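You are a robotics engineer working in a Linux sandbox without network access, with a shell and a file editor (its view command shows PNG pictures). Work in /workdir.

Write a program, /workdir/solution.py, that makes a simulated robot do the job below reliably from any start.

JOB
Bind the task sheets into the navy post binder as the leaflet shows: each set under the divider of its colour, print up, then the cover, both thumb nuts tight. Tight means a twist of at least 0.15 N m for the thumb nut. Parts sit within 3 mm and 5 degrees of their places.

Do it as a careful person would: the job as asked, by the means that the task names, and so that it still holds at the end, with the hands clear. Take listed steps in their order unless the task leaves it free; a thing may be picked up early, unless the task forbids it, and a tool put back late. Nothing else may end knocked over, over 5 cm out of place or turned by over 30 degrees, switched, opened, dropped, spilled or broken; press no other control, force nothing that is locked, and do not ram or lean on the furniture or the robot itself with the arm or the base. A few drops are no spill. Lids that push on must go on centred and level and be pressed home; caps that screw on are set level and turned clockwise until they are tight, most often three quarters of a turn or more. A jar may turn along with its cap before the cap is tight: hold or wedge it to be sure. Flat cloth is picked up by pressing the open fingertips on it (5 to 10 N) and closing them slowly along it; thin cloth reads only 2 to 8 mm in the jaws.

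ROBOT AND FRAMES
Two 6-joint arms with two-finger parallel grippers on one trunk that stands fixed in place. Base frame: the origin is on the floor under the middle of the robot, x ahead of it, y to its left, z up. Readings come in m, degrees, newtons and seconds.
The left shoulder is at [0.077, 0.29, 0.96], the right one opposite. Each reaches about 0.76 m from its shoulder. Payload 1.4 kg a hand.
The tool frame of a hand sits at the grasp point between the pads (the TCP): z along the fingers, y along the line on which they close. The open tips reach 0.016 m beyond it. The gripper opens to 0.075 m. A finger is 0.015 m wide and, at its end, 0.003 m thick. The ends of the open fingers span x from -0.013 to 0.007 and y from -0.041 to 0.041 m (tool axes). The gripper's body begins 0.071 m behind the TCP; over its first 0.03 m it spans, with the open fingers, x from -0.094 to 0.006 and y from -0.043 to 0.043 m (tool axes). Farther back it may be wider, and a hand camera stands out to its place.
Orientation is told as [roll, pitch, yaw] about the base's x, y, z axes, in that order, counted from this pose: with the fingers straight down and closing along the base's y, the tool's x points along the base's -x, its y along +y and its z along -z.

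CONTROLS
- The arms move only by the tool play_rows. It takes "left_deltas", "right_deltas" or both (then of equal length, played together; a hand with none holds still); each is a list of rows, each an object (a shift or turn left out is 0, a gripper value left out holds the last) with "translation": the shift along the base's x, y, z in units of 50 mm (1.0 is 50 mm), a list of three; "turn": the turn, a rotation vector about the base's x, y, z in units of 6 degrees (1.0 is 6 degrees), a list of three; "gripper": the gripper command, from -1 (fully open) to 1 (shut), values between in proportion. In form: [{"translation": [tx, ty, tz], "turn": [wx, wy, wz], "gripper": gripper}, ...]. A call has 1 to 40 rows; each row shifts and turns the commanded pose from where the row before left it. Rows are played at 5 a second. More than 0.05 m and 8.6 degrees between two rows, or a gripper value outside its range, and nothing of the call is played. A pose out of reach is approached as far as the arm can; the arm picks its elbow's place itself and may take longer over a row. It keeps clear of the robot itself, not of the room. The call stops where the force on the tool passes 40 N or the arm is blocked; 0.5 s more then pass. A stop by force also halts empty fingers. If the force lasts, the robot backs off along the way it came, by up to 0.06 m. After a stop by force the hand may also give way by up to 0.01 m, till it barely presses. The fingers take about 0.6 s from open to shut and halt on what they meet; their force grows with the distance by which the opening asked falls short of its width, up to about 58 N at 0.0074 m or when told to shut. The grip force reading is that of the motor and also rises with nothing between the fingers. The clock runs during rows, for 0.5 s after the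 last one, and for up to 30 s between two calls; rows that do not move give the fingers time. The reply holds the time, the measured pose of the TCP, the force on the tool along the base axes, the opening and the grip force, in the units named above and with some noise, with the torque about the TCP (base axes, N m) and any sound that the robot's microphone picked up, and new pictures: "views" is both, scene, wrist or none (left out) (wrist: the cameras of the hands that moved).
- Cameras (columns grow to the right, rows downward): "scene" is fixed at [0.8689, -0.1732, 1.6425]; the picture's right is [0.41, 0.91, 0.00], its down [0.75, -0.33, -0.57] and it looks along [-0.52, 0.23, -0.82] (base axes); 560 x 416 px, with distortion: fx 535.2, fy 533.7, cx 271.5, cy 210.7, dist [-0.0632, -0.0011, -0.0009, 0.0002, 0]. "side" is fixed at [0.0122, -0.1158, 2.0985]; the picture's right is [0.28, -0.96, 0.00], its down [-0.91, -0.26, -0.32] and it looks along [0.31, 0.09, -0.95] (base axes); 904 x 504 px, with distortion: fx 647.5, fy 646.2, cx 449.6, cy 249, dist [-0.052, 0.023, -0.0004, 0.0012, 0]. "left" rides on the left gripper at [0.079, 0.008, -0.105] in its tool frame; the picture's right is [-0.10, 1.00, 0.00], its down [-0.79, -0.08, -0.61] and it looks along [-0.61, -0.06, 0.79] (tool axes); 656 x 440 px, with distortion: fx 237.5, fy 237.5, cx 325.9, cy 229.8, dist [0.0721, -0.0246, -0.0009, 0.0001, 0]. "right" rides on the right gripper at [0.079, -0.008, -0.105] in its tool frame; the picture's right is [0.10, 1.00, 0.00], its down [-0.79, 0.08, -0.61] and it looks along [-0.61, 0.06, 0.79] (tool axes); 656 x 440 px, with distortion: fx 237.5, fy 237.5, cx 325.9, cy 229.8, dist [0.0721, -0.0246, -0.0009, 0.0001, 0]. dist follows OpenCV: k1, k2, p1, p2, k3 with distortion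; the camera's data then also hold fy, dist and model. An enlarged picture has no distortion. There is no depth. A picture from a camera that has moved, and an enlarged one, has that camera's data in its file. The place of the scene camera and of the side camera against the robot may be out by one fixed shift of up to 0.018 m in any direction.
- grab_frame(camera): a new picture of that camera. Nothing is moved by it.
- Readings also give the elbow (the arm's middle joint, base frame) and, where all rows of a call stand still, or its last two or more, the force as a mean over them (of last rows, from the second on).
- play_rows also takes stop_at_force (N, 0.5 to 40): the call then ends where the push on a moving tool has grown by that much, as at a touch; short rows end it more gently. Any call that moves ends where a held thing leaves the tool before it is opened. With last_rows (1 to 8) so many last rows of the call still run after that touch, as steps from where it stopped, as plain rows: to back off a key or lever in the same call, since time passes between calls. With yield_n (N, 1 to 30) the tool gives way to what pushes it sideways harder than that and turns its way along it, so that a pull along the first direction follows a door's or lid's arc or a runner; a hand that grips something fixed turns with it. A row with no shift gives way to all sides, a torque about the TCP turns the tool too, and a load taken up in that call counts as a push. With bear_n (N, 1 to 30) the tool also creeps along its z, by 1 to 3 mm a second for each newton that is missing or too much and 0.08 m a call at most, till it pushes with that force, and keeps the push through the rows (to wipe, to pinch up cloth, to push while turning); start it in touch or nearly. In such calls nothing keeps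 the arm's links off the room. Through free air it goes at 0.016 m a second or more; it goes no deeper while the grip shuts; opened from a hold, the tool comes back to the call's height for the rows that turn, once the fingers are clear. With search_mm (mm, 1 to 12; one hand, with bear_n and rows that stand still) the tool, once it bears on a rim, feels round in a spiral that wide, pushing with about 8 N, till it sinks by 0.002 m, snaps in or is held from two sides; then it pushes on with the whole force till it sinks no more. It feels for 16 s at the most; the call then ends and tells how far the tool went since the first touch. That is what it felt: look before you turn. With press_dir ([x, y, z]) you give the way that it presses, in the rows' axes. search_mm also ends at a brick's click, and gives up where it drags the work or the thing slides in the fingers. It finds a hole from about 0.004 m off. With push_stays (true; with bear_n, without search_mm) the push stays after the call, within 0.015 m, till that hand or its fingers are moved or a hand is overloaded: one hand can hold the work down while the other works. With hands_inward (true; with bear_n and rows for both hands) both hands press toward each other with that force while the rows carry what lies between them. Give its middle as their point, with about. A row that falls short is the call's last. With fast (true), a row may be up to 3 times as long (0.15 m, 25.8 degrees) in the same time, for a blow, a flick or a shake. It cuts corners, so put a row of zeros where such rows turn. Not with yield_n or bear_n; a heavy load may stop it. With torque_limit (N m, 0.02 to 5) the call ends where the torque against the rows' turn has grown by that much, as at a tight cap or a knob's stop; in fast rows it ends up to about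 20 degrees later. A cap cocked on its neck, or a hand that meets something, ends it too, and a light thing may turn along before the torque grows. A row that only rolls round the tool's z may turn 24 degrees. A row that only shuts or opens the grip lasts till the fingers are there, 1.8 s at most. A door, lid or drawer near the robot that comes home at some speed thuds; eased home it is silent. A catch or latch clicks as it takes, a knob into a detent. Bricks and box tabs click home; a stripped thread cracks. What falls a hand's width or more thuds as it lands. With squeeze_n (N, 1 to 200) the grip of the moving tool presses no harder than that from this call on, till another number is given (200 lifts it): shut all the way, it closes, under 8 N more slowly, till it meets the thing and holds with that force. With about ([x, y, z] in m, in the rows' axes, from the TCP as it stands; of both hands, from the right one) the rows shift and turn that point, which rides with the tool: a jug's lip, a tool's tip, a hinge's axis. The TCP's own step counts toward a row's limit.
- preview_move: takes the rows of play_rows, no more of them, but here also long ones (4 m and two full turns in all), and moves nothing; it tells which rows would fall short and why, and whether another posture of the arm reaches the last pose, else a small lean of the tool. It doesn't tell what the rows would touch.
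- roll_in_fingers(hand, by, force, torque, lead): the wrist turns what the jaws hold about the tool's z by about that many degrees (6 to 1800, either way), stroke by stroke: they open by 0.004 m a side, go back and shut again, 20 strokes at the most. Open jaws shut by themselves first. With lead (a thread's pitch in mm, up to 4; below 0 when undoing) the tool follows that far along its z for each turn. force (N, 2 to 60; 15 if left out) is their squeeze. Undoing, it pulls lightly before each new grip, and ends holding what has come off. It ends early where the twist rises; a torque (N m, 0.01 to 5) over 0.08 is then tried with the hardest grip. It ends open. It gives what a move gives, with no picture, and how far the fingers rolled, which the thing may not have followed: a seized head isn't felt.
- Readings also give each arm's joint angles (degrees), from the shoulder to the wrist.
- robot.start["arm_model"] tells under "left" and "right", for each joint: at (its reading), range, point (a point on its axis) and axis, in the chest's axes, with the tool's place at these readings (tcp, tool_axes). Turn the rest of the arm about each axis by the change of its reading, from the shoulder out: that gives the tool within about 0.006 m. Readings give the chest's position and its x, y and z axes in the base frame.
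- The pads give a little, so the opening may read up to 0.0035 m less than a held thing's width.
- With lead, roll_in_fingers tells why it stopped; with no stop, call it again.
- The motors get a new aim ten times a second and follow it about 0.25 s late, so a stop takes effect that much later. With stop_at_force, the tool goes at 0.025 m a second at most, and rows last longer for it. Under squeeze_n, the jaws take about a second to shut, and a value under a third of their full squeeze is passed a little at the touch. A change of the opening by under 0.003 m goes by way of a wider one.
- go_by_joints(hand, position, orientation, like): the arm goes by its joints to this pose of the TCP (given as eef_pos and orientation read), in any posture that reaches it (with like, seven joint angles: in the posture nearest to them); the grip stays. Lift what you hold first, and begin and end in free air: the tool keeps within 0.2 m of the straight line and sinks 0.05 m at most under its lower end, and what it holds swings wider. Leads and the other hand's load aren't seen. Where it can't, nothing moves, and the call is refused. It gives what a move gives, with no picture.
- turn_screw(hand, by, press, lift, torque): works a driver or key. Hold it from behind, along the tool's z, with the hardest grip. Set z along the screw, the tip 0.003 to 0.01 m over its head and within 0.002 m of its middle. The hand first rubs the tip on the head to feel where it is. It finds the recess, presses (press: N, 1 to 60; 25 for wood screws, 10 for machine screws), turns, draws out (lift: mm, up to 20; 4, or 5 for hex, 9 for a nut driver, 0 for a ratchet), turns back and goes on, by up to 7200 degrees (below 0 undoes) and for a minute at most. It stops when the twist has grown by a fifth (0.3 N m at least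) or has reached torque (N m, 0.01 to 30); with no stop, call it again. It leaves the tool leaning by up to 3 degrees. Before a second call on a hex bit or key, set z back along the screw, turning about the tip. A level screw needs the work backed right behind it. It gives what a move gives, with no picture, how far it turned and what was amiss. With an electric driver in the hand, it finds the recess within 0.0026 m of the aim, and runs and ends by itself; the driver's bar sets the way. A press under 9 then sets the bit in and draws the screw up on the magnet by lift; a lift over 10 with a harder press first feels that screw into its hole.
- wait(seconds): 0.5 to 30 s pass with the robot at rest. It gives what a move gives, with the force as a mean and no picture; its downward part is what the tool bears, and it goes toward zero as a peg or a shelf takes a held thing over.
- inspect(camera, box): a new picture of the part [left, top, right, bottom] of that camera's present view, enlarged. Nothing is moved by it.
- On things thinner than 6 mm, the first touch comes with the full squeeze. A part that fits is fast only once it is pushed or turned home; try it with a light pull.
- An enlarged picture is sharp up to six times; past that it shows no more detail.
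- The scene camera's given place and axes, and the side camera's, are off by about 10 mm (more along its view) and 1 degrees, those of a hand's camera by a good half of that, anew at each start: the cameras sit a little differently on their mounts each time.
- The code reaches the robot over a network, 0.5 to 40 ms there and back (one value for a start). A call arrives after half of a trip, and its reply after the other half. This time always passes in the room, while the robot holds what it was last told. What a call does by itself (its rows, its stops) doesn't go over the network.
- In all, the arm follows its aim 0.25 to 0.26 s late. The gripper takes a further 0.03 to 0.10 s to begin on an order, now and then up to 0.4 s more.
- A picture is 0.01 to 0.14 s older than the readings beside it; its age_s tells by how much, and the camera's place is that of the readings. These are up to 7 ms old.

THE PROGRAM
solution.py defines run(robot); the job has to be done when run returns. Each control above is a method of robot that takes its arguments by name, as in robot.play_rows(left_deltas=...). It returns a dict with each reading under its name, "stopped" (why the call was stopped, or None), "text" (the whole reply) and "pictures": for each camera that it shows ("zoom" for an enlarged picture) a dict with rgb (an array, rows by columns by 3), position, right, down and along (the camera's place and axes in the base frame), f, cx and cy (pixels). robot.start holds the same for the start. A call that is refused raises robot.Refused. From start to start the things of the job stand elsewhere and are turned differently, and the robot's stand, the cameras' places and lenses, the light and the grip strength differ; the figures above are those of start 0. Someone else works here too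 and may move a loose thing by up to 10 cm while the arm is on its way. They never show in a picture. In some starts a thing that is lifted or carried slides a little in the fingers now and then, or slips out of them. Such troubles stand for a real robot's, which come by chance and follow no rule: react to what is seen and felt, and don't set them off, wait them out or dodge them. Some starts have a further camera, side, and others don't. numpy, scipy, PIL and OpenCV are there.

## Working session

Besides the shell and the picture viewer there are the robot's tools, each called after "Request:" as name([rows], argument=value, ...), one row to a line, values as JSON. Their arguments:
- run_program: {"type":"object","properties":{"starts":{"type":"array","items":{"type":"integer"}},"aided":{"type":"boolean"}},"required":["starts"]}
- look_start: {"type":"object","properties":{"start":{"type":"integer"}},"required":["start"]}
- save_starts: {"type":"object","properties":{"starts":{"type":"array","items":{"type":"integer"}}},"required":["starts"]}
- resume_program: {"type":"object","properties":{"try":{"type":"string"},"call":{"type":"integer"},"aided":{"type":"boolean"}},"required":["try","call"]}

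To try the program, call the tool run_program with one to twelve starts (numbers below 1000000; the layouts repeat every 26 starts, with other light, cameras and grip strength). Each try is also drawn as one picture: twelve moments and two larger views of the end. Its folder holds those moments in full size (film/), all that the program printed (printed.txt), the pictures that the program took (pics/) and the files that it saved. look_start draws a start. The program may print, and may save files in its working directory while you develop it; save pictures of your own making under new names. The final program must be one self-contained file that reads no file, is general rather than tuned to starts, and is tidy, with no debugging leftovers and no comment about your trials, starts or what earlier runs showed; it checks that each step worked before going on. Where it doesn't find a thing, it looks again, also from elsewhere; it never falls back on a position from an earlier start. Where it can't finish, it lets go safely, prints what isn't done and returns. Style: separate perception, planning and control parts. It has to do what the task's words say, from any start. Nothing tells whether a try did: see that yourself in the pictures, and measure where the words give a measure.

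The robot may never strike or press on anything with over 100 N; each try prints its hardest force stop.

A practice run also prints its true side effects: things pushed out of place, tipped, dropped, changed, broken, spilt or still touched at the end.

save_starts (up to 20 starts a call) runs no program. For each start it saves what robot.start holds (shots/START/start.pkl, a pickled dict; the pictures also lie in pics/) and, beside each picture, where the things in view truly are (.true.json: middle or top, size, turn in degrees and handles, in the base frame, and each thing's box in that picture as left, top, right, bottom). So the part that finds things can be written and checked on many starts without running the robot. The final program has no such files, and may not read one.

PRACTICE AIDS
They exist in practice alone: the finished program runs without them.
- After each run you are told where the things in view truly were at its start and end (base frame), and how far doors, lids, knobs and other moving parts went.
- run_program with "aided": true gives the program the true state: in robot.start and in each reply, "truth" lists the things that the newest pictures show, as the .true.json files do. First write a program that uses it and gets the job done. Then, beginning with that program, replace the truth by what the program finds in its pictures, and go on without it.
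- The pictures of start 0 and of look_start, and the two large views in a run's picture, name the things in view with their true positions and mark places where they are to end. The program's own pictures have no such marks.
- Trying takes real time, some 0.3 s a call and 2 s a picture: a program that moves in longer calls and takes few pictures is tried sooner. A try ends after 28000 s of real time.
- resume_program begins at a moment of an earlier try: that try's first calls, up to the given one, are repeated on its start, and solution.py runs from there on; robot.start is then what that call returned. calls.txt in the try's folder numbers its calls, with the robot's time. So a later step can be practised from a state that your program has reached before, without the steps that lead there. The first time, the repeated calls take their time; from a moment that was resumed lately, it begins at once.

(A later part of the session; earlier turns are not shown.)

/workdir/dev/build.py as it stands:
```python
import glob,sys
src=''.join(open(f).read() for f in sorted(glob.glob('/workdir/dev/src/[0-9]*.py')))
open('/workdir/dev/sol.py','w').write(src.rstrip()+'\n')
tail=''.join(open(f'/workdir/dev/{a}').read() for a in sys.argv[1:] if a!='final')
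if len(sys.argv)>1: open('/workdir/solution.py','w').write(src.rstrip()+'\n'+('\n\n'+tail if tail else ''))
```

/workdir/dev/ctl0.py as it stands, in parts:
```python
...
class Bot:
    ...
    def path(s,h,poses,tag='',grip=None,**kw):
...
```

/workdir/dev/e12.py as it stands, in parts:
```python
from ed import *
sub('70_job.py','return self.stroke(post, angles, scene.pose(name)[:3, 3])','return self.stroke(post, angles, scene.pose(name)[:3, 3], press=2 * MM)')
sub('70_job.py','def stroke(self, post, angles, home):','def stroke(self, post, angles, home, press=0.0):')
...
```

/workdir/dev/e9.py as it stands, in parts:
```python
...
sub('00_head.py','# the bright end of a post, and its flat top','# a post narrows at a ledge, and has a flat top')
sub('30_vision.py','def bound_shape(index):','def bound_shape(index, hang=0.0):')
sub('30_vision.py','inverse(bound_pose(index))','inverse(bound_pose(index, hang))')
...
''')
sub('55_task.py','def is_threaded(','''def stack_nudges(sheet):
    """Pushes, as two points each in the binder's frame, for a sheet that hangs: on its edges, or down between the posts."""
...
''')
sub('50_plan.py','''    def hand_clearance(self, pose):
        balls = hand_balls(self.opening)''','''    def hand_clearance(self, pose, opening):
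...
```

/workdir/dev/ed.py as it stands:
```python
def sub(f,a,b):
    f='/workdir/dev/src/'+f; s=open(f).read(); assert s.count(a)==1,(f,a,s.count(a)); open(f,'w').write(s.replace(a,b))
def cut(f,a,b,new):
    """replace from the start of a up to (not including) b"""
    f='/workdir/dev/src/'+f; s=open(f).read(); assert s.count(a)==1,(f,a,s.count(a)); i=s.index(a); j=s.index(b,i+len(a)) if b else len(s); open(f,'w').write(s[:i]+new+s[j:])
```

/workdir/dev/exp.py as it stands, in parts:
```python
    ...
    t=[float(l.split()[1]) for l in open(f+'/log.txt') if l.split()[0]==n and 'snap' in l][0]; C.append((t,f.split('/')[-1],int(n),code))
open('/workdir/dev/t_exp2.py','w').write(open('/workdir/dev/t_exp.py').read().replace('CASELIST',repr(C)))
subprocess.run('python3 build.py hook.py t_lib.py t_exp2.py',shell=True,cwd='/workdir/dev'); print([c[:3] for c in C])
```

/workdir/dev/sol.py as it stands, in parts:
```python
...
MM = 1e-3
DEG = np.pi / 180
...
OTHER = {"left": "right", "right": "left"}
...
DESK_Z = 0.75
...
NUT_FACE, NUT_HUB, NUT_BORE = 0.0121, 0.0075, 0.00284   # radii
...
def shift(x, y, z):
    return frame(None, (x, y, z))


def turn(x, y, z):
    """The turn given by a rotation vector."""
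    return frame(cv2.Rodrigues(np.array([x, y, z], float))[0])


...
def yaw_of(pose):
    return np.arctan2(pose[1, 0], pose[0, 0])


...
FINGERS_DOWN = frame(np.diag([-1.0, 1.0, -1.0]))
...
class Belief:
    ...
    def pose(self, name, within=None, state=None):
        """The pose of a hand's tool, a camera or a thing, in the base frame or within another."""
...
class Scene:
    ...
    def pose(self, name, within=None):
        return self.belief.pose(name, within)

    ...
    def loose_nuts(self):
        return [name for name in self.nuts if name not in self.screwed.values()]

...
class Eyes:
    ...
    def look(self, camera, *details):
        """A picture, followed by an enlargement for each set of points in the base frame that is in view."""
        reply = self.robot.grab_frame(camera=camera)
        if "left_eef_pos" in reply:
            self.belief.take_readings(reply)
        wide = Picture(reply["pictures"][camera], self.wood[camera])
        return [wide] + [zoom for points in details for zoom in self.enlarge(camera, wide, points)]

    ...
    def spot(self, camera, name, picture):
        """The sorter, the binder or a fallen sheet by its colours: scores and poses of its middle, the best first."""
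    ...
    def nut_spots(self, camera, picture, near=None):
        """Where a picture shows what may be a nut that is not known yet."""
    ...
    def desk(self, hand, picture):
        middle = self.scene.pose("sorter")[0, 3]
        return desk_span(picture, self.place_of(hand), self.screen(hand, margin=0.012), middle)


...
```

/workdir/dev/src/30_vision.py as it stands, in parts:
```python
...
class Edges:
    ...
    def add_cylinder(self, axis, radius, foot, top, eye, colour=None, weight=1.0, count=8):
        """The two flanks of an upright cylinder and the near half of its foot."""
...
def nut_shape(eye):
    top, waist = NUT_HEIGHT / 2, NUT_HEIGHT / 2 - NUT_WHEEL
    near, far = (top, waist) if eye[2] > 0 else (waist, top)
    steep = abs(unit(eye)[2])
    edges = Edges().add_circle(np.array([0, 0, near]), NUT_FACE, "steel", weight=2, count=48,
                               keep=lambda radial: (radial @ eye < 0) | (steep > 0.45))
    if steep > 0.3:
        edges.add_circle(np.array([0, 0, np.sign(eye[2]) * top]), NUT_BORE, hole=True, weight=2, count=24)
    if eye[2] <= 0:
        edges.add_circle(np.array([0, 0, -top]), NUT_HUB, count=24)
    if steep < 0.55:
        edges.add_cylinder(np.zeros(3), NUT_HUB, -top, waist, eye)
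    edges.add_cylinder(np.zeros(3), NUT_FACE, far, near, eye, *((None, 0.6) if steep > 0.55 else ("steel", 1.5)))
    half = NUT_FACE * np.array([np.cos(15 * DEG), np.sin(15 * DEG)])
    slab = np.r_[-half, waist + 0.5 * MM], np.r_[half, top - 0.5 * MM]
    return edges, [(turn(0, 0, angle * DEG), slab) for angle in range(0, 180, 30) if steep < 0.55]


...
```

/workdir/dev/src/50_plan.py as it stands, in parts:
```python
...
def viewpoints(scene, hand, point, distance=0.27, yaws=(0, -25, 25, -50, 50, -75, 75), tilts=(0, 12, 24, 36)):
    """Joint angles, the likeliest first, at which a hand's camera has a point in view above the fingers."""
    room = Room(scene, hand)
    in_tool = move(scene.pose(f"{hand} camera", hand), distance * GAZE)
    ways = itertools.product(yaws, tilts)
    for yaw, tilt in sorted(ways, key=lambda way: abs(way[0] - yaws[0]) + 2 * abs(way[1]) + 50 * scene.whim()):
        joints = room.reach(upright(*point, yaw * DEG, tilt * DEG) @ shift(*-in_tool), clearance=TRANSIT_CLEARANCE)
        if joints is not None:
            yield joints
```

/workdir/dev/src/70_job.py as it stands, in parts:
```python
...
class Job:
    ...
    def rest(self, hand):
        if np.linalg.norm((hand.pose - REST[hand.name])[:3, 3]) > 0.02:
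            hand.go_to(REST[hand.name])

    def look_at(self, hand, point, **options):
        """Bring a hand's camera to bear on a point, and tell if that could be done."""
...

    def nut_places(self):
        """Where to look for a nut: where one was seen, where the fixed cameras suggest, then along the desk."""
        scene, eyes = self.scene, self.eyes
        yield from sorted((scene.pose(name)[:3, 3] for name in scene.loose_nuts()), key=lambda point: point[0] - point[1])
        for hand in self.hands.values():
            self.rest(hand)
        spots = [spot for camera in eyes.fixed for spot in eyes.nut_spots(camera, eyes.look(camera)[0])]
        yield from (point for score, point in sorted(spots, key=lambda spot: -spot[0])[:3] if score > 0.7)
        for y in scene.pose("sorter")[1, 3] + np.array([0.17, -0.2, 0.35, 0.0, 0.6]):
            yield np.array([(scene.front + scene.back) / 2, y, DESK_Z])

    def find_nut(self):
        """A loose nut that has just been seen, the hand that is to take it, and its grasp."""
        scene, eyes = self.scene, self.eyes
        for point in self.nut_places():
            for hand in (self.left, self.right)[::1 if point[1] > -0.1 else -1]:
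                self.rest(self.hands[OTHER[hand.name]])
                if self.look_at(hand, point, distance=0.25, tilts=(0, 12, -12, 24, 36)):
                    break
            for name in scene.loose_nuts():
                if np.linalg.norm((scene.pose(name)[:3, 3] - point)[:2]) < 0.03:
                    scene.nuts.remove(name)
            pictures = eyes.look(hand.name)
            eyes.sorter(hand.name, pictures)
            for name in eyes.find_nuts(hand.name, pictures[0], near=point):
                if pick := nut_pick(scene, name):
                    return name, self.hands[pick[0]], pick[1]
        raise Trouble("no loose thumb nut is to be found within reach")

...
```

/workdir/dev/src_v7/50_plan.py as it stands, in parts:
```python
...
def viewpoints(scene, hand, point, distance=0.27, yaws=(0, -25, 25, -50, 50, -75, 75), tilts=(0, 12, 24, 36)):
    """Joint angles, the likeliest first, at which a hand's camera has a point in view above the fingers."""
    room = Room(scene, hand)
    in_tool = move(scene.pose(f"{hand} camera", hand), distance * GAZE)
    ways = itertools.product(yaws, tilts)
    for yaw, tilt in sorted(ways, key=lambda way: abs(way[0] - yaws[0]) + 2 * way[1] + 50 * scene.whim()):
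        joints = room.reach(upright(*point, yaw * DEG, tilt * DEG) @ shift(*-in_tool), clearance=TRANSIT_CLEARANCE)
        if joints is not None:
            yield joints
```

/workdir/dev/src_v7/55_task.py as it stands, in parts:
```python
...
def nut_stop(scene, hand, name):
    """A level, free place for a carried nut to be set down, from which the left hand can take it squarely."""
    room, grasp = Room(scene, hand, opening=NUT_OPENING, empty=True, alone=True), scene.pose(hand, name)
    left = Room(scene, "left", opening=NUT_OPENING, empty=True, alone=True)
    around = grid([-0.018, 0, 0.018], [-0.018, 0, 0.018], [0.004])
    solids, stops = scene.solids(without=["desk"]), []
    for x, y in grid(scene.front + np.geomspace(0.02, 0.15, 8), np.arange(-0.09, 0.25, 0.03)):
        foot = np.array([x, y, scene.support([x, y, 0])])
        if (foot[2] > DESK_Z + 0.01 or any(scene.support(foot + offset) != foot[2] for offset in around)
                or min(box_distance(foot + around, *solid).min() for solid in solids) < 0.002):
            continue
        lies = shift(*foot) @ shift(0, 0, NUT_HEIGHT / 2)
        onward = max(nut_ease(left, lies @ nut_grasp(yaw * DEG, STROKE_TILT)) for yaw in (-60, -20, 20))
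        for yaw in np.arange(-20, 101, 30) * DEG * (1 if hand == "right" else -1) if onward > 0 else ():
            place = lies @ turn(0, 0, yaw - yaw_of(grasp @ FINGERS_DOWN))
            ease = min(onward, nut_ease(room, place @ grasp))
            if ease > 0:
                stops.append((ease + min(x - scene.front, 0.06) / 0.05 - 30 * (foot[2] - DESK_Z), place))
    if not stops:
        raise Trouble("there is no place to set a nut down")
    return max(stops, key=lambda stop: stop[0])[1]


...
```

```bash
cd /workdir/dev; cat > /tmp/e5.py <<'EOF'
import sys; sys.path.insert(0,'/workdir/dev')
from ed import *
sub('30_vision.py','''    edges.add_cylinder(np.zeros(3), NUT_FACE, far, near, eye, *((None, 0.6) if steep > 0.55 else ("steel", 1.5)))
    half = NUT_FACE * np.array([np.cos(15 * DEG), np.sin(15 * DEG)])
    slab = np.r_[-half, waist + 0.5 * MM], np.r_[half, top - 0.5 * MM]
    return edges, [(turn(0, 0, angle * DEG), slab) for angle in range(0, 180, 30) if steep < 0.55]
''','''    edges.add_cylinder(np.zeros(3), NUT_HUB, -top, waist, eye)
    half = NUT_FACE * np.array([np.cos(15 * DEG), np.sin(15 * DEG)])
    slab = np.r_[-half, waist + 0.5 * MM], np.r_[half, top - 0.5 * MM]
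    wheel = [(turn(0, 0, angle * DEG), slab) for angle in range(0, 180, 30)]
    return edges.add_cylinder(np.zeros(3), NUT_FACE, far, near, eye, "steel", weight=1.5), wheel
''')
sub('30_vision.py','''    if steep < 0.55:
        edges.add_cylinder(np.zeros(3), NUT_HUB, -top, waist, eye)
''','''    if steep > 0.55:
        return edges.add_cylinder(np.zeros(3), NUT_FACE, far, near, eye, weight=0.6), []
''')
sub('55_task.py','''    """A level, free place for a carried nut to be set down, from which the left hand can take it squarely."""
''','''    """A free place to let a carried nut go, so that it comes to stand where the left hand can take it squarely."""
''')
sub('55_task.py','''    solids, stops = scene.solids(without=["desk"]), []
''','''    tilt = np.arcsin(-grasp[2, 0])
    slant = np.clip(tilt - np.clip(tilt, 0, 25 * DEG), -25 * DEG, 25 * DEG)
    slanted = shift(0, 0, 0.8 * NUT_HUB * abs(slant)) @ turn(*slant * grasp[:3, 1])
    solids, stops = scene.solids(without=["desk"]), []
''')
sub('55_task.py','''            place = lies @ turn(0, 0, yaw - yaw_of(grasp @ FINGERS_DOWN))
''','''            place = lies @ turn(0, 0, yaw - yaw_of(grasp @ FINGERS_DOWN)) @ slanted
''')
cut('70_job.py','    def nut_places(self):','            for name in scene.loose_nuts():','''    def nut_places(self):
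        """Where and from which side to look for a nut: as seen before, as the fixed cameras suggest, along the desk."""
        scene, eyes, sides = self.scene, self.eyes, (0, -60, 60)
        known = sorted((scene.pose(name)[:3, 3] for name in scene.loose_nuts()), key=lambda point: point[0] - point[1])
        yield from itertools.product(known, sides[:1])
        for hand in self.hands.values():
            self.rest(hand)
        spots = [spot for camera in eyes.fixed for spot in eyes.nut_spots(camera, eyes.look(camera)[0])]
        hints = [point for score, point in sorted(spots, key=lambda spot: -spot[0])[:3] if score > 0.7]
        yield from ((point, side) for side in sides for point in hints)
        for side, y in itertools.product(sides[:2], scene.pose("sorter")[1, 3] + np.array([0.17, -0.2, 0.35, 0.0, 0.6])):
            yield np.array([(scene.front + scene.back) / 2, y, DESK_Z]), side

    def find_nut(self):
        """A loose nut that has just been seen, the hand that is to take it, and its grasp."""
        scene, eyes = self.scene, self.eyes
        for point, side in self.nut_places():
            for hand in (self.left, self.right)[::1 if point[1] > -0.1 else -1]:
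                self.rest(self.hands[OTHER[hand.name]])
                if self.look_at(hand, point, distance=0.25, yaws=side + np.array([0, -25, 25, -50, 50])):
                    break
''')
sub('50_plan.py',"2 * abs(way[1]) + 50","2 * way[1] + 50")
EOF
python3 /tmp/e5.py; grep -n "def nut_shape" -A20 src/30_vision.py; grep -h "STOP" ../runs/0{19,20,27,32}*/log.txt | grep -v torque | sed 's/^ *[0-9]* *[0-9.]* *//' | cut -c1-110 | sed 's/[0-9.]\+/N/g' | sort | uniq -c; grep -H "PRINT Trying" ../runs/0{19,20,27,32}*/log.txt | grep -i "slip\|left the\|drop" | cut -c1-170; python3 exp.py "032_start142:369:job.persist(job.fasten,0,tries=6); job.persist(job.fasten,1); job.finish()"
```

```text
350:def nut_shape(eye):
351-    top, waist = NUT_HEIGHT / 2, NUT_HEIGHT / 2 - NUT_WHEEL
352-    near, far = (top, waist) if eye[2] > 0 else (waist, top)
353-    steep = abs(unit(eye)[2])
354-    edges = Edges().add_circle(np.array([0, 0, near]), NUT_FACE, "steel", weight=2, count=48,
355-                               keep=lambda radial: (radial @ eye < 0) | (steep > 0.45))
356-    if steep > 0.3:
357-        edges.add_circle(np.array([0, 0, np.sign(eye[2]) * top]), NUT_BORE, hole=True, weight=2, count=24)
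358-    if eye[2] <= 0:
359-        edges.add_circle(np.array([0, 0, -top]), NUT_HUB, count=24)
360-    if steep > 0.55:
361-        return edges.add_cylinder(np.zeros(3), NUT_FACE, far, near, eye, weight=0.6), []
362-    edges.add_cylinder(np.zeros(3), NUT_HUB, -top, waist, eye)
363-    half = NUT_FACE * np.array([np.cos(15 * DEG), np.sin(15 * DEG)])
364-    slab = np.r_[-half, waist + 0.5 * MM], np.r_[half, top - 0.5 * MM]
365-    wheel = [(turn(0, 0, angle * DEG), slab) for angle in range(0, 180, 30)]
366-    return edges.add_cylinder(np.zeros(3), NUT_FACE, far, near, eye, "steel", weight=1.5), wheel
367-
368-
369-def sorter_shape(sheets):
370-    def shape(eye):
      7 STOP play_rows stopped in row N (left hand): the force on the tool passed its limit at N N (the readings are 
      3 STOP play_rows stopped in row N (right hand): the held thing left the tool; the commanded pose is now the mea
      5 STOP play_rows stopped in row N (right hand): the held thing left the tool; the commanded pose is now the meas
../runs/019_start100/log.txt: 108  156.9  PRINT Trying again: the pink task sheet set slipped out of the fingers.
../runs/020_start113/log.txt: 278  351.4  PRINT Trying again: the blue divider slipped out of the fingers.
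../runs/020_start122/log.txt: 279  386.0  PRINT Trying again: the navy binder cover slipped out of the fingers.
../runs/020_start123/log.txt: 147  203.9  PRINT Trying again: the pink divider slipped out of the fingers.
../runs/032_start137/log.txt: 228  316.7  PRINT Trying again: the navy binder cover slipped out of the fingers.
../runs/032_start137/log.txt: 239  335.5  PRINT Trying again: the navy binder cover slipped out of the fingers.
../runs/032_start139/log.txt: 113  160.2  PRINT Trying again: the pink task sheet set slipped out of the fingers.
../runs/032_start139/log.txt: 207  293.0  PRINT Trying again: the blue task sheet set slipped out of the fingers.
[(574.1, '032_start142', 369)]
```

Request:
resume_program(try="032_start142", call=369)

```text
start 142: the program ran to its end; ended at 836 s after 149 calls; force stops 0; side effects: none; picture: runs/034_start142/film.png
truly, at the start (base frame, m): navy post binder middle [0.46, 0.259, 0.767], turned -165.0 degrees; yellow task sheet set middle [0.463, -0.084, 0.83], turned -102.0 degrees; yellow divider middle [0.456, -0.175, 0.837], turned 86.0 degrees; pink task sheet set middle [0.458, -0.146, 0.83], turned -102.0 degrees; pink divider middle [0.47, 0.01, 0.837], turned 86.0 degrees; blue task sheet set middle [0.467, -0.022, 0.83], turned -102.0 degrees; blue divider middle [0.46, -0.114, 0.837], turned 86.0 degrees; navy binder cover middle [0.465, -0.053, 0.841], turned -101.0 degrees; thumb nut middle [0.392, 0.074, 0.763], turned -17.0 degrees; thumb nut middle [0.581, 0.069, 0.76], turned -114.0 degrees; desk sorter middle [0.464, -0.061, 0.776], turned -94.0 degrees; highlighter cap middle [0.61, -0.311, 0.759], turned 178.0 degrees; binder leaflet middle [0.72, 0.204, 0.883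], turned -89.0 degrees; glue stick cap middle [0.64, -0.09, 0.831], turned -90.0 degrees; highlighter middle [0.612, -0.263, 0.759], turned 177.0 degrees
truly, at the end (base frame, m): navy post binder middle [0.448, 0.37, 0.767], turned -108.0 degrees; yellow task sheet set middle [0.449, 0.375, 0.756], turned -108.0 degrees; yellow divider middle [0.447, 0.368, 0.759], turned -108.0 degrees; pink task sheet set middle [0.449, 0.375, 0.763], turned -108.0 degrees; navy binder cover middle [0.448, 0.37, 0.775], turned -108.0 degrees; thumb nut middle [0.506, 0.422, 0.783], turned 37.0 degrees; thumb nut middle [0.43, 0.446, 0.783], turned -52.0 degrees; highlighter cap middle [0.61, -0.311, 0.759], turned 178.0 degrees
truly, parts that move: stapler arm turns from 0 (shut) to 9 (open) degrees: -0 at the start, -0 to -0 on the way, -0 at the end
clock 836.3
```

```bash
cd /workdir/runs/034_start142; cut -c1-160 log.txt | grep -v "sorter: \|generator\|nut_places\| nut \[\|shut\|stroke\|binder cover\|= True left" | head -70; cd /workdir/dev; diff -rq src src_v7
```

```text
 369  574.1  snap fasten
 369  574.1  > fasten 0
 369  574.1   > fetch_nut
 369  574.1    > find_nut
 372  580.0     > look_at left [0.581, 0.081, 0.759]
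 373  585.4      = True 
 375  585.4     > look_at left [0.581, 0.081, 0.759]
 376  590.6      = True 
 378  590.6     found thumb nut 2 [586.   85.3 758.4] tilt 43
 378  590.6     = ('thumb nut 2', 'left', '.') 
 378  590.6    > pick_nut left thumb nut 2 .
 382  598.1     m106 left thumb nut 2: True 0.76 0.69 150 d [-3.3 -0.2 -2.8  0.7  1.2 -0.6]
 385  599.8     m107 left thumb nut 2: True 0.83 0.79 108 d [ 1.   0.6  1.4 -0.1 -0.4  0.2]
 389  604.7     = True 
 391  604.7    m108 left thumb nut 2: False 0.64 0.62 170 d [-3.1  9.3  1.1 -1.3 -1.4  0. ]
 391  604.7    m109 left thumb nut 2: False 0.62 0.56 172 d [-8.6 -2.5  1.1 -1.1 -2.   0. ]
 391  604.7    > set_down_nut left
 393  610.3     m110 left thumb nut 2: True 0.91 0.90 74 d [ 0.5  0.   1.1 -1.  -0.9  0. ]
 397  616.0    > find_nut
 397  616.0     > look_at left [0.383, 0.121, 0.758]
 398  618.8      = True 
 400  618.8     found thumb nut 2 [377.3 119.6 756.2] tilt 1
 400  618.8     = ('thumb nut 2', 'left', '.') 
 400  618.8    > pick_nut left thumb nut 2 .
 403  623.4     m112 left thumb nut 2: True 0.96 0.95 196 d [ 1.7 -2.6  2.  -0.7 -0.7 -0.1]
 406  625.1     m113 left thumb nut 2: True 0.97 0.96 194 d [ 0.9  0.4 -0.2 -0.2 -0.3  0.1]
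 409  628.8     = True 
 411  628.8    m114 left thumb nut 2: True 0.98 0.95 122 d [ 1.2  0.   0.1 -0.1  0.  -0. ]
 411  628.8    = thumb nut 2 
 411  628.8   snap seat_nut
 411  628.8   > seat_nut thumb nut 2 0
 415  634.0    m115 left thumb nut 2: True 0.98 0.98 122 d [-0.1 -0.   0.  -0.2 -0.1 -0. ]
 415  634.0    m117 left binder: True 0.95 0.95 52 d [ 0.   0.4  1.1 -0.   0.4  0.1]
 425  640.3    m118 left thumb nut 2: True 0.98 0.97 122 d [-0.2  0.   0.2  0.1  0.   0. ]
 427  646.7   snap tighten
 427  646.7   > tighten 0
 429  652.2    m121 left thumb nut 2: True 0.98 0.98 98 d [-0.2 -0.3  0.2 -0.2  0.5  0. ]
 436  668.1    m123 left thumb nut 2: True 0.98 0.98 98 d [ 0.2  0.3 -0.1  0.2  0.2 -0. ]
 442  682.8    m125 left thumb nut 2: True 0.93 0.93 98 d [-0.2 -0.3 -0.7 -0.2  0.2  0. ]
 448  697.6    m127 left thumb nut 2: True 0.94 0.94 98 d [ 0.1  0.1 -0.4 -0.   0.7  0. ]
 454  712.2    m129 left thumb nut 2: True 0.98 0.98 98 d [-0.2 -0.1 -0.8 -0.3  0.2  0.1]
 460  726.8    m131 left thumb nut 2: True 0.97 0.97 98 d [-0.1 -0.1 -0.5 -0.1  0.4  0. ]
 466  741.9    m133 left thumb nut 2: True 0.95 0.95 98 d [-0.4 -0.6 -1.  -0.   0.5  0. ]
 472  756.5    m135 left thumb nut 2: True 0.95 0.95 98 d [-0.4 -0.5 -1.2 -0.5  0.6  0.1]
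 479  772.1    m137 left thumb nut 2: True 0.97 0.97 98 d [ 0.1  0.2 -0.3  0.   0.4  0. ]
 485  786.7    m139 left thumb nut 2: True 0.98 0.98 98 d [-0.5 -0.7 -1.2 -0.4  0.7  0.1]
 491  801.3    m141 left thumb nut 2: True 0.98 0.98 98 d [-0.4 -0.4 -0.8 -0.6  0.9  0.1]
 494  806.3     STOP play_rows stopped in row 8 (left hand): the torque grew by the amount asked; the commanded pose is now the measured one
 495  807.2     = 0.811 
 497  809.1    m143 left thumb nut 2: True 0.96 0.96 98 d [-0.4 -0.6 -0.6 -0.7  0.7  0.1]
 500  811.9     STOP play_rows stopped in row 3 (left hand): the torque grew by the amount asked; the commanded pose is now the measured one
 501  812.8     = 0.069 
 502  812.8    m145 left thumb nut 2: True 0.96 0.96 98 d [-0.  -0.2 -0.2 -0.3  0.5  0. ]
 503  814.5  snap fasten
 503  814.5  > fasten 1
 503  814.5   snap tighten
 503  814.5   > tighten 1
 506  817.2    m147 left thumb nut 1: True 0.97 0.97 97 d [-0.1  0.1  0.4 -0.4  0.3  0.1]
 508  818.7    m149 left thumb nut 1: True 0.98 0.97 97 d [-0.5 -0.5 -0.8 -0.   0.2  0.1]
 511  821.8     STOP play_rows stopped in row 3 (left hand): the torque grew by the amount asked; the commanded pose is now the measured one
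 512  822.7     = 0.244 
 513  822.7    m151 left thumb nut 1: True 0.95 0.95 97 d [-0.8 -0.5 -0.6 -0.1  0.5  0.2]
 514  824.4  snap finish
 514  824.4  > finish
 514  824.4   > let_go left
 516  832.8   > let_go right
Files src/30_vision.py and src_v7/30_vision.py differ
Files src/40_search.py and src_v7/40_search.py differ
Files src/45_eyes.py and src_v7/45_eyes.py differ
Files src/55_task.py and src_v7/55_task.py differ
Files src/70_job.py and src_v7/70_job.py differ
```

```bash
cd /workdir/dev; cat t18.py; cat src/60_ctl.py; grep -n "TRUNK\|BEAM" src/00_head.py src/10_kin.py; sed -n '60,134p' src/10_kin.py
```

```text
from bench import *
run=runs('032_start143')[0]
job=job_at(run,66); sc=job.scene; room=filing_room(sc)
for tilt in (30,):
  g=edge_grasp(SHEETS[0],'right',-0.04,tilt*DEG)
  for yaw in (-120,-110,-100,-90,-80,-70):
    print('tilt',tilt,'yaw',yaw)
    for x in np.arange(0.38,0.5,0.02):
        row=[]
        for y in np.arange(0.3,0.5,0.02):
            p=on_desk(x,y,yaw*DEG); row.append(f"{filing_ease(room,p@inverse(PLATE_MIDDLE),g):5.1f}{'*' if plate_gap(sc,[p])[0]<0.01 else ' '}")
        print(f'{x:.2f}',''.join(row))
b=sc.pose('binder'); q=room.arm.solve(b@over_posts(0.028)@g); print(q/DEG, room.arm.range/DEG if hasattr(room.arm,'range') else '', room.slack(q)/DEG)
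c,rad=arm_balls(room.arm,q,0.01); d=box_distance(c,np.eye(4),TRUNK)-rad; print(np.argmin(d),c[np.argmin(d)],d.min())
# =============================================================================================
# Control
# =============================================================================================

ROW_SHIFT, ROW_TURN = 0.05, 6 * DEG     # the units of play_rows
LONGEST_LEAD = 0.03                     # of the command over an arm that is free to follow
TOUCH = 20                              # N; the joints' friction alone does not read so high


def to_rows(poses):
    return [{"translation": ((b[:3, 3] - a[:3, 3]) / ROW_SHIFT).tolist(),
             "turn": (Rotation.from_matrix(b[:3, :3] @ a[:3, :3].T).as_rotvec() / ROW_TURN).tolist()}
            for a, b in zip(poses, poses[1:])]


class Hand:
    """Moves one arm to where the belief says it truly has to be."""

    def __init__(self, robot, scene, name):
        self.robot, self.scene, self.name = robot, scene, name
        self.belief, self.arm = scene.belief, scene.belief.arms[name]
        self.command = self.belief.joints[name].copy()   # the pose last commanded, as joint angles
        self.force = 0.0

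    @property
    def pose(self):
        return self.belief.pose(self.name)

    @property
    def opening(self):
        return self.belief.opening[self.name]

    def room(self, **options):
        return Room(self.scene, self.name, **options)

    def play(self, rows, **options):
        """Returns why the rows were stopped, or None."""
        try:
            reply = self.robot.play_rows(**{f"{self.name}_deltas": rows}, **options)
        except self.robot.Refused as refusal:
            self.rebase()
            raise Trouble(f"the {self.name} arm refused a move: {refusal}") from None
        self.belief.take_readings(reply)
        self.force = np.linalg.norm(reply[f"{self.name}_ft_force"])
        if reply["stopped"]:
            self.rebase()
            load = self.scene.held[self.name]
            if load and "left the tool" in reply["stopped"]:
                self.scene.held[self.name] = None
                self.belief.hang(load, None, spread(0.05, 30 * DEG))
                raise Slipped(f"the {load} slipped out of the fingers")
        return reply["stopped"]

    def rebase(self):
        self.command = self.belief.joints[self.name].copy()

    def follow(self, path, speed, keep_corners=False, **options):
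        """Play a way in true joint angles, keeping the command's present lead. Returns why it stopped, or None."""
        motors = np.array([self.belief.joints[self.name]] + [self.belief.motor_joints(self.name, at) for at in path])
        poses = self.arm.forward(np.linspace(motors[:-1], motors[1:], 9))
        strides = 8 * np.diff(poses, axis=0)
        counts = 1e-6 + np.max([np.linalg.norm(strides[..., :3, 3], axis=2).max(0) / (speed / 5),
                                np.linalg.norm(strides[..., :3, :3], axis=(2, 3)).max(0) / np.sqrt(2) / (7.5 * DEG),
                                np.abs(np.diff(motors, axis=0)).max(1) / (speed * 25 * DEG)], 0)
        marks = np.r_[0, np.cumsum(np.ceil(counts) if keep_corners else counts)]
        samples = np.linspace(0, marks[-1], int(np.ceil(marks[-1])) + 1)
        commands = self.command - motors[0] + np.array([np.interp(samples, marks, joint) for joint in motors.T]).T
        rows = to_rows(self.arm.forward(commands))
        self.command = commands[-1]
        for first in range(0, len(rows), 40):
            stopped = self.play(rows[first:first + 40], **options)
            if stopped:
                return stopped
        return self.unwind()

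    def unwind(self):
        """If the arm has been held up far short of its command, take the command back to it, and say so."""
        reached, command = self.arm.forward(np.array([self.belief.joints[self.name], self.command]))
        if np.linalg.norm((reached - command)[:3, 3]) < LONGEST_LEAD:
            return None
        self.play(to_rows([between(command, reached, share) for share in np.linspace(0, 1, 9)]))
        self.rebase()
        return "held up"

    def travel(self, goal, path=None):
        """Go through free air to true joint angles."""
        stopped = self.follow((self.room().route(goal) if path is None else path)[1:], 0.18, keep_corners=True)
        if stopped or np.linalg.norm(self.pose[:3, 3] - self.arm.forward(goal)[:3, 3]) > 0.02:
            raise Trouble(f"the {self.name} arm did not get through: {stopped or 'it fell short'}")

    def go_to(self, pose):
        joints = self.room().reach(pose)
        if joints is None:
            raise Trouble(f"a pose is out of the {self.name} arm's reach")
        self.travel(joints)

    def try_slide(self, *poses, speed=0.06, **options):
        """Go straight through tool poses. Returns why it was stopped, or None."""
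        room = self.room(alone=True)
        room.margin = np.full(6, 0.5 * DEG)
        path = room.line([self.pose, *poses], room.here)
        if path is None:
            raise Trouble(f"a pose is out of the {self.name} arm's reach")
        return self.follow(path[1:], speed, **options)

    def slide(self, *poses, speed=0.06):
        stopped = self.try_slide(*poses, speed=speed)
        if stopped:
            raise Trouble(f"the {self.name} hand was {stopped}")

    def rise(self, height):
        """Go straight up, as far toward that height as the arm reaches."""
        for share in (1.0, 0.6, 0.3):
            if self.room(alone=True).reach(shift(0, 0, share * height) @ self.pose) is not None:
                return self.slide(shift(0, 0, share * height) @ self.pose, speed=0.08)

    def settle(self, pose, point=(0.0, 0.0, TIP_Z), within=0.5 * MM, tries=4):
        """Work off the lag of the joints until a point of the tool is where the pose puts it, or it meets something."""
        for left in reversed(range(tries + 1)):
            if self.force > TOUCH:
                return self.slide(self.pose @ shift(0, 0, -3 * MM))
            miss = np.linalg.norm(move(self.pose, point) - move(pose, point))
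            if not left or (miss < within and np.linalg.norm(to_step(inverse(pose) @ self.pose)[3:]) < 0.6 * DEG):
                return
            self.slide(pose)

    def open(self, opening):
        self.scene.held[self.name] = None
        if abs(self.opening - opening) > 1.5 * MM:
            self.play([{"gripper": float(np.clip(1 - 2 * opening / FULL_OPENING, -1, 1))}])

    def shut(self, thinnest=-1.0, thickest=1.0, squeeze=200):
        """Grip, as hard as the hand can unless told otherwise, and tell if what is between the fingers is that thick."""
        for _ in range(2):
            if not self.play([{"gripper": 1.0}], squeeze_n=squeeze):
                break
        return thinnest < self.opening < thickest

    def carry(self, name, sigmas):
        self.belief.hang(name, self.name, sigmas)
        self.scene.held[self.name] = name


src/00_head.py:55:BEAM = (np.array([-0.2, -0.43, 0.82]), np.array([0.16, 0.43, 0.89]))     # carries the arms
src/00_head.py:56:TRUNK = (np.array([-0.2, -0.436, 0.0]), BEAM[1] + 0.006)                 # the arms keep out of this
        torque = 9.81 * LINK_MASSES * (lever[..., 0] * axes[:, 1:2] - lever[..., 1] * axes[:, 0:1])
        return JOINT_GIVE * np.triu(torque, -1).sum(1)

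    def slack(self, joints, margin):
        """The least distance of a joint from its limits, less a margin."""
        return (np.minimum(joints - self.limits[:, 0], self.limits[:, 1] - joints) - margin).min(-1)

    def solve(self, pose, near=None):
        """Joint angles for a tool pose, elbow up, or None if it is too far. Limits are not checked."""
        joints = self._first_guess(pose) if near is None else np.array(near, float)
        for _ in range(25):
            tool, points, axes = self.chain(joints)
            twist = cv2.Rodrigues(pose[:3, :3] @ tool[:3, :3].T)[0].ravel()
            error = np.r_[pose[:3, 3] - tool[:3, 3], 0.2 * twist]
            if np.linalg.norm(error) < 2e-5:
                return joints
            jacobian = np.vstack([np.cross(axes, tool[:3, 3] - points).T, 0.2 * axes.T])
            step = np.linalg.solve(jacobian.T @ jacobian + 1e-5 * np.eye(6), jacobian.T @ error)
            joints = joints + step * min(1.0, 0.4 / np.abs(step).max())
        return None

    def _first_guess(self, pose):
        """Face the wrist point, then set the three wrist joints one after the other."""
        def angle(a, b, axis):
            return np.arctan2(np.cross(a, b) @ axis, a @ b - (a @ axis) * (b @ axis))

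        wrist = [ROLL_AXIS_X, 0, WRIST_Z]
        joints = np.r_[self.zero[0], np.array([50, 90, 0, 90, 0]) * DEG]
        joints[0] += angle(move(self.tool, wrist) - self.points[0], move(pose, wrist) - self.points[0], self.axes[0])
        for joint, column in ((3, 2), (4, 2), (5, 0)):
            tool, _, axes = self.chain(joints)
            joints[joint] += angle(tool[:3, column], pose[:3, column], axes[joint])
        return joints


@functools.lru_cache
def hand_balls(opening):
    """Balls (x, y, z, radius) that cover the gripper, in the tool's frame; the camera is apart."""
    balls = [(ROLL_AXIS_X, 0, z, 0.031) for z in (-0.115, -0.14, -0.165, -0.19)]
    balls += [(x, y, -0.086, 0.015) for x in (-0.082, -0.057, -0.032, -0.007) for y in (-0.031, 0, 0.031)]
    for side in (-1, 1):
        for z, thickness, width in ((0.014, 0.004, 0.014), (0.005, 0.006, 0.021), (-0.005, 0.010, 0.028),
                                    (-0.017, 0.015, 0.036), (-0.032, 0.021, 0.046), (-0.048, 0.028, 0.06),
                                    (-0.062, 0.032, 0.085)):
            radius = thickness / 2
            for x in np.linspace(0.005 - radius, min(0.005 - radius, 0.005 - width + radius), 3):
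                balls.append((x, side * (opening / 2 + radius), z, radius))
    return np.array(balls)


CAMERA_BALLS = np.array([(0.086, 0, -0.114, 0.022), (0.05, 0, -0.125, 0.012), (0.015, 0, -0.135, 0.012)])


def sheet_balls(box, pose):
    points = grid(np.linspace(box[0][0], box[1][0], 8), np.linspace(box[0][1], box[1][1], 10), [0.0])
    return np.c_[move(pose, points), np.full(len(points), 3 * MM)]


def arm_balls(arm, joints, opening, load=None, camera=True):
    """Centres and radii of balls that cover an arm, and a load given in its tool's frame."""
    tool, points, axes = arm.chain(joints)
    local = np.vstack([hand_balls(opening)] + [CAMERA_BALLS] * camera + ([] if load is None else [load]))
    centres = local[:, :3] @ np.swapaxes(tool[..., :3, :3], -1, -2) + tool[..., None, :3, 3]
    shoulder, elbow, wrist, motor = (points[..., i, :] for i in (1, 2, 3, 4))
    along = unit(wrist - elbow)
    bend = elbow + 0.06 * np.cross(along, axes[..., 2, :])
    links = [(shoulder + (elbow - shoulder) * s, 0.04) for s in (0.25, 0.45, 0.65, 0.85)]
    links += [(elbow, 0.05), (bend, 0.045), (wrist, 0.042), ((wrist + motor) / 2, 0.035)]
    links += [(bend + (wrist - bend) * s, 0.034) for s in (0.2, 0.36, 0.52, 0.68, 0.84)]
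    joint = tool[..., :3, :3] @ np.array([ROLL_AXIS_X, 0, WRIST_Z]) + tool[..., :3, 3]
    links += [(joint + unit(motor - joint) * 0.055, 0.042)]
    return (np.concatenate([np.stack([c for c, _ in links], -2), centres], -2),
            np.r_[[r for _, r in links], local[:, 3]])
```

```bash
cd /workdir/runs; cat 020_start117/printed.txt; cut -c1-150 032_start143/log.txt | sed -n '36,175p' | grep -v "holes\|= True $"
```

```text
Trying again: the blue divider does not go onto the posts.
Trying again: the blue divider does not go onto the posts.
Trying again: a pose is out of the right arm's reach.
Trying again: the right arm did not get through: it fell short.
Trying again: no free way for the arm.
Stopped: no free way for the arm.
Not done: the blue divider is not bound; the navy binder cover is not bound; the nut of post 1 is not tight; the nut of post 2 is not tight.
calls 325 clock 410.1
  23   21.8   m14 right right: True 0.91 0.91 235 d [-0.1 -0.1  0.3 -0.1 -0.  -0.2]
  23   21.8  snap bind_sheet
  23   21.8  > bind_sheet yellow task sheet set
  23   21.8   > watch_posts
  23   21.8    > turn_binder
  27   35.9     m15 left binder: True 0.98 0.98 358 d [ 1.2  1.8 -1.5 -0.1  0.2 -0. ]
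  29   37.8     m16 left binder: True 0.99 0.99 344 d [-0.7  0.7  0.2 -0.1  0.1 -0. ]
  30   39.4     > shut 0.002 0.007
  31   40.3      = True left 4.3 F 4
  34   49.8     > look_at left [0.421, 0.381, 0.75]
  36   51.4     m17 left binder: False 0.45 0.44 289 d [ 23.8  -4.8  12.5   3.5   0.8 -26.1]
  36   51.4     > find left binder
  36   51.4      > find_binder left
  37   51.4       spot left binder 0.76 [ 384.9  384.3  750.    -0.    -0.  -135.5]
  37   51.4       m18 left binder: True 1.00 0.99 224 d [ 0.9  4.3  0.1 -0.3 -0.1  0.6]
  38   51.4       m19 left binder: True 1.00 0.99 224 d [-0.2 -7.   0.1  0.1  0.   0.6]
  39   51.4       m20 left binder: True 0.97 0.97 439 d [-0.3  0.3  0.7  0.1  0.  -0. ]
  39   51.4    > turn_binder
  41   59.8     m21 left binder: True 0.97 0.97 297 d [ 0.3 -1.7 -0.9 -0.1  0.1  0.1]
  43   61.7     m22 left binder: True 0.94 0.93 269 d [-1.3 -0.3 -0.3 -0.1 -0.   0.1]
  47   65.6     > shut 0.002 0.007
  48   66.5      = True left 4.0 F 3
  51   72.8     > look_at left [0.402, 0.341, 0.75]
  53   75.9     m23 left binder: True 0.98 0.98 318 d [ 1.8 -0.4 -0.  -0.2 -0.3 -0. ]
  53   75.9    > look_at left [0.424, 0.383, 0.78]
  56   78.6    m24 left binder: True 0.98 0.98 467 d [-0.9 -3.3  0.7 -0.3  0.1  0.2]
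  56   78.6   > take_sheet yellow task sheet set
  59   84.9    m25 right sorter: True 0.75 0.72 1563 d [-1.2 -0.2  1.   0.2  0.4 -0.1]
  59   84.9    m26 right yellow task sheet set: True 0.96 0.96 240 d [ 0.1 -0.5 -0.1 -0.1  0.   0. ]
  61   88.5    > shut 0.003 0.006
  62   89.5     = True right 4.0 F 3
  63   94.2   > present_sheet yellow task sheet set
  63   94.2    > watch_posts
  66  105.2    m27 left yellow task sheet set: True 0.95 0.95 407 d [-3.   8.5 -1.9  0.2 -0.1 -0.4]
  66  105.2    m28 left binder: True 0.97 0.96 347 d [-0.1  0.1  0.3 -0.  -0.   0. ]
  66  105.2    snap hand_over
  66  105.2    > hand_over yellow task sheet set right
  69  116.5     > look_at left [0.362, 0.051, 1.165]
  69  116.5      = False 
  72  127.7     > take_hold left yellow task sheet set .
  72  127.7      > shut 0.003 0.006
  73  128.8       = True left 4.3 F 1
  75  131.5    snap hand_over
  75  131.5    > hand_over yellow task sheet set left
  77  140.4     > look_at right [0.361, -0.049, 1.158]
  77  140.4      = False 
  80  150.5     > take_hold right yellow task sheet set .
  80  150.5      > shut 0.003 0.006
  81  151.5       = True right 4.0 F 3
  83  154.2    > watch_posts
  83  154.2     > look_at left [0.424, 0.383, 0.78]
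  86  160.9     m29 left binder: True 0.99 0.99 460 d [-0.6 -2.8  0.6 -0.2  0.   0.1]
  86  160.9    ! no free way for the arm
  86  160.9   ! no free way for the arm
  86  160.9  PRINT Trying again: no free way for the arm.
  86  160.9  > back_off
  86  160.9  snap bind_sheet
  86  160.9  > bind_sheet yellow task sheet set
  86  160.9   > present_sheet yellow task sheet set
  86  160.9    > watch_posts
  86  160.9    ! no free way for the arm
  86  160.9   ! no free way for the arm
  86  160.9  PRINT Trying again: no free way for the arm.
  86  160.9  > back_off
  86  160.9  snap bind_sheet
  86  160.9  > bind_sheet yellow task sheet set
  86  160.9   > present_sheet yellow task sheet set
  86  160.9    > watch_posts
  86  160.9    ! no free way for the arm
  86  160.9   ! no free way for the arm
  86  160.9  PRINT Trying again: no free way for the arm.
  86  160.9  > back_off
  86  160.9  snap bind_sheet
  86  160.9  > bind_sheet yellow task sheet set
  86  160.9   > present_sheet yellow task sheet set
  86  160.9    > watch_posts
  86  160.9    ! no free way for the arm
  86  160.9   ! no free way for the arm
  86  160.9  PRINT Trying again: no free way for the arm.
  86  160.9  > back_off
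  86  160.9  snap bind_sheet
  86  160.9  > bind_sheet yellow task sheet set
  86  160.9   > present_sheet yellow task sheet set
  86  160.9    > watch_posts
  86  160.9    ! no free way for the arm
  86  160.9   ! no free way for the arm
  86  160.9  PRINT Trying again: no free way for the arm.
  86  160.9  > back_off
  86  160.9  snap bind_sheet
  86  160.9  > bind_sheet yellow task sheet set
  86  160.9   > present_sheet yellow task sheet set
  86  160.9    > watch_posts
  86  160.9    ! no free way for the arm
  86  160.9   ! no free way for the arm
  86  160.9  PRINT Stopped: no free way for the arm.
  86  160.9  snap finish
  86  160.9  > finish
  86  160.9   > let_go left
  88  194.5   > let_go right
  94  220.5  PRINT Not done: the yellow task sheet set is not bound; the yellow divider is not bound; the pink task sheet set is not bound; the pink d
```

```bash
cd /workdir/dev; export OMP_NUM_THREADS=1 OPENBLAS_NUM_THREADS=1; python3 build.py; python3 t18.py; cat t6.py
```

```text
tilt 30 yaw -120
0.38  -2.7* -2.6  -2.6  -2.6  -2.5  -2.5  -2.5  -1.0  -1.0  -1.0 
0.40  -2.0  -2.0  -1.9  -1.9  -1.9  -1.8  -1.8  -1.0  -1.0  -1.0 
0.42  -1.3  -1.3  -1.2  -1.2  -1.2  -1.2  -2.0  -1.0  -1.0  -1.0 
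0.44  -0.6  -0.6  -0.5  -0.5  -0.6  -0.6  -1.0  -1.0  -1.0  -1.0 
0.46  -0.3* -0.3* -0.2* -0.2* -0.1* -0.9* -1.0* -1.0* -1.0* -1.0*
0.48  -0.3* -0.3* -0.2* -0.3* -0.3* -1.0* -1.0* -1.0* -1.0* -1.0*
tilt 30 yaw -110
0.38  -1.5  -1.4  -1.4  -1.4  -1.4  -1.4  -1.4  -1.4  -1.0  -1.0 
0.40  -0.8  -0.8  -0.7  -0.7  -0.6  -0.6  -0.7  -0.8  -1.0  -1.0 
0.42  -0.5  -0.1  -0.2  -0.2  -0.1  -0.1  -0.1  -2.0  -1.0  -1.0 
0.44  -0.8  -0.3  -0.3  -0.2  -0.2  -0.2  -0.3  -1.0  -1.0  -1.0 
0.46  -0.8  -0.3  -0.3  -0.3  -0.3  -0.3  -1.2  -1.0  -1.0  -1.0 
0.48  -1.0* -0.8* -0.4* -0.4* -0.3* -0.2* -1.0* -1.0* -1.0* -1.0*
tilt 30 yaw -100
0.38  -0.6  -0.6  -0.6  -0.6  -0.6  -0.6  -0.6  -0.6  -0.9  -1.0 
0.40  -0.9  -0.5  -0.2  -0.3  -0.2  -0.2  -0.2  -0.1  -1.0  -1.0 
0.42  -0.9  -0.5  -0.3  -0.3  -0.2  -0.3  -0.2  -0.5  -1.0  -1.0 
0.44  -1.6  -1.1  -1.0  -0.5  -0.3  -0.3  -0.2  -1.4  -1.0  -1.0 
0.46  -1.8  -1.7  -1.6  -0.9  -0.5  -0.3  -0.2  -1.0  -1.0  -1.0 
0.48  -2.1* -1.8* -1.7* -1.4* -1.1* -0.8* -1.0* -1.0* -1.0* -1.0*
tilt 30 yaw -90
0.38  -0.9  -0.8  -0.4  -0.4  -0.2  -0.3  -0.3  -0.2  -0.6  -1.0 
0.40  -1.4  -1.4  -1.2  -1.2  -0.6  -0.3  -0.3   0.0  -1.6  -1.0 
0.42  -2.0  -2.0  -1.8  -1.6  -0.9  -0.7  -0.3  -0.2  -1.0  -1.0 
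0.44  -2.0  -2.0  -1.8  -1.6  -1.6  -1.2  -1.0  -1.2  -1.0  -1.0 
0.46  -2.0  -2.0  -1.8  -1.7  -1.6  -1.6  -1.7  -1.0  -1.0  -1.0 
0.48  -2.0  -2.0  -2.0  -1.8  -2.0  -1.8  -1.0  -1.0  -1.0  -1.0 
tilt 30 yaw -80
0.38  -1.9* -1.8  -1.6  -2.0  -1.4  -1.2  -0.7  -0.6  -1.1  -1.0 
0.40  -2.0* -1.8  -1.6  -2.0  -1.5  -1.6  -1.3  -1.3  -1.0  -1.0 
0.42  -2.0* -1.8  -1.6  -2.0  -1.8  -1.9  -2.0  -1.0  -1.0  -1.0 
0.44  -2.0* -1.8  -1.9  -2.0  -2.0  -1.8  -1.9  -1.0  -1.0  -1.0 
0.46  -2.0* -1.8  -2.0  -2.0  -2.0  -1.8  -1.0  -1.0  -1.0  -1.0 
0.48  -2.0* -1.8* -2.0* -2.0* -2.0* -1.0* -1.0* -1.0* -1.0* -1.0*
tilt 30 yaw -70
0.38  -2.0* -1.8  -1.7  -2.0  -1.8  -1.9  -2.0  -1.6  -1.0  -1.0 
0.40  -2.0* -1.9* -1.8  -2.0  -1.9  -1.9  -2.0  -1.0  -1.0  -1.0 
0.42  -2.0* -1.8* -1.8  -2.1  -2.0  -1.8  -1.0  -1.0  -1.0  -1.0 
0.44  -2.0* -1.8* -1.9  -2.0  -2.0  -1.0  -1.0  -1.0  -1.0  -1.0 
0.46  -2.0  -1.8  -1.9  -2.0  -2.0  -1.0  -1.0  -1.0  -1.0  -1.0 
0.48  -2.0* -1.9* -2.0* -1.9* -1.0* -1.0* -1.0* -1.0* -1.0* -1.0*
[ 65.31  72.86  86.82 -62.3  109.86  88.51]  18.920624922646063
72 [0.21 0.27 0.8 ] 0.019013857396064697
from bench import *
import time
for s in range(26):
    sc=true_scene(s); way=binder_way(sc); b=way[-1]@inverse(PLATE_MIDDLE); so=sc.pose('sorter'); t=time.time()
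    g,steps=post_stroke(sc,way)
    picks=[nut_pick(sc,n) for n in sc.nuts]
    E=[p and (p[0][0]+'dn'[not fit_to_screw(p[1])],round(float(nut_ease(Room(sc,p[0],without=[n],opening=NUT_OPENING,alone=True),sc.pose(n)@p[1])),1)) for p,n in zip(picks,sc.nuts)]
    sc.belief.place('binder',b,lying(.001,.01)); sc.bound=4
    print(s,fmt(way[-1])[[0,1,5]],round(filing_ease(filing_room(sc),b),2),steps,len(way),E,[int(pushing_poses(sc,move(b,list(n))) is not None) for n in stack_nudges(SHEETS[3])],round(time.time()-t,1))
```

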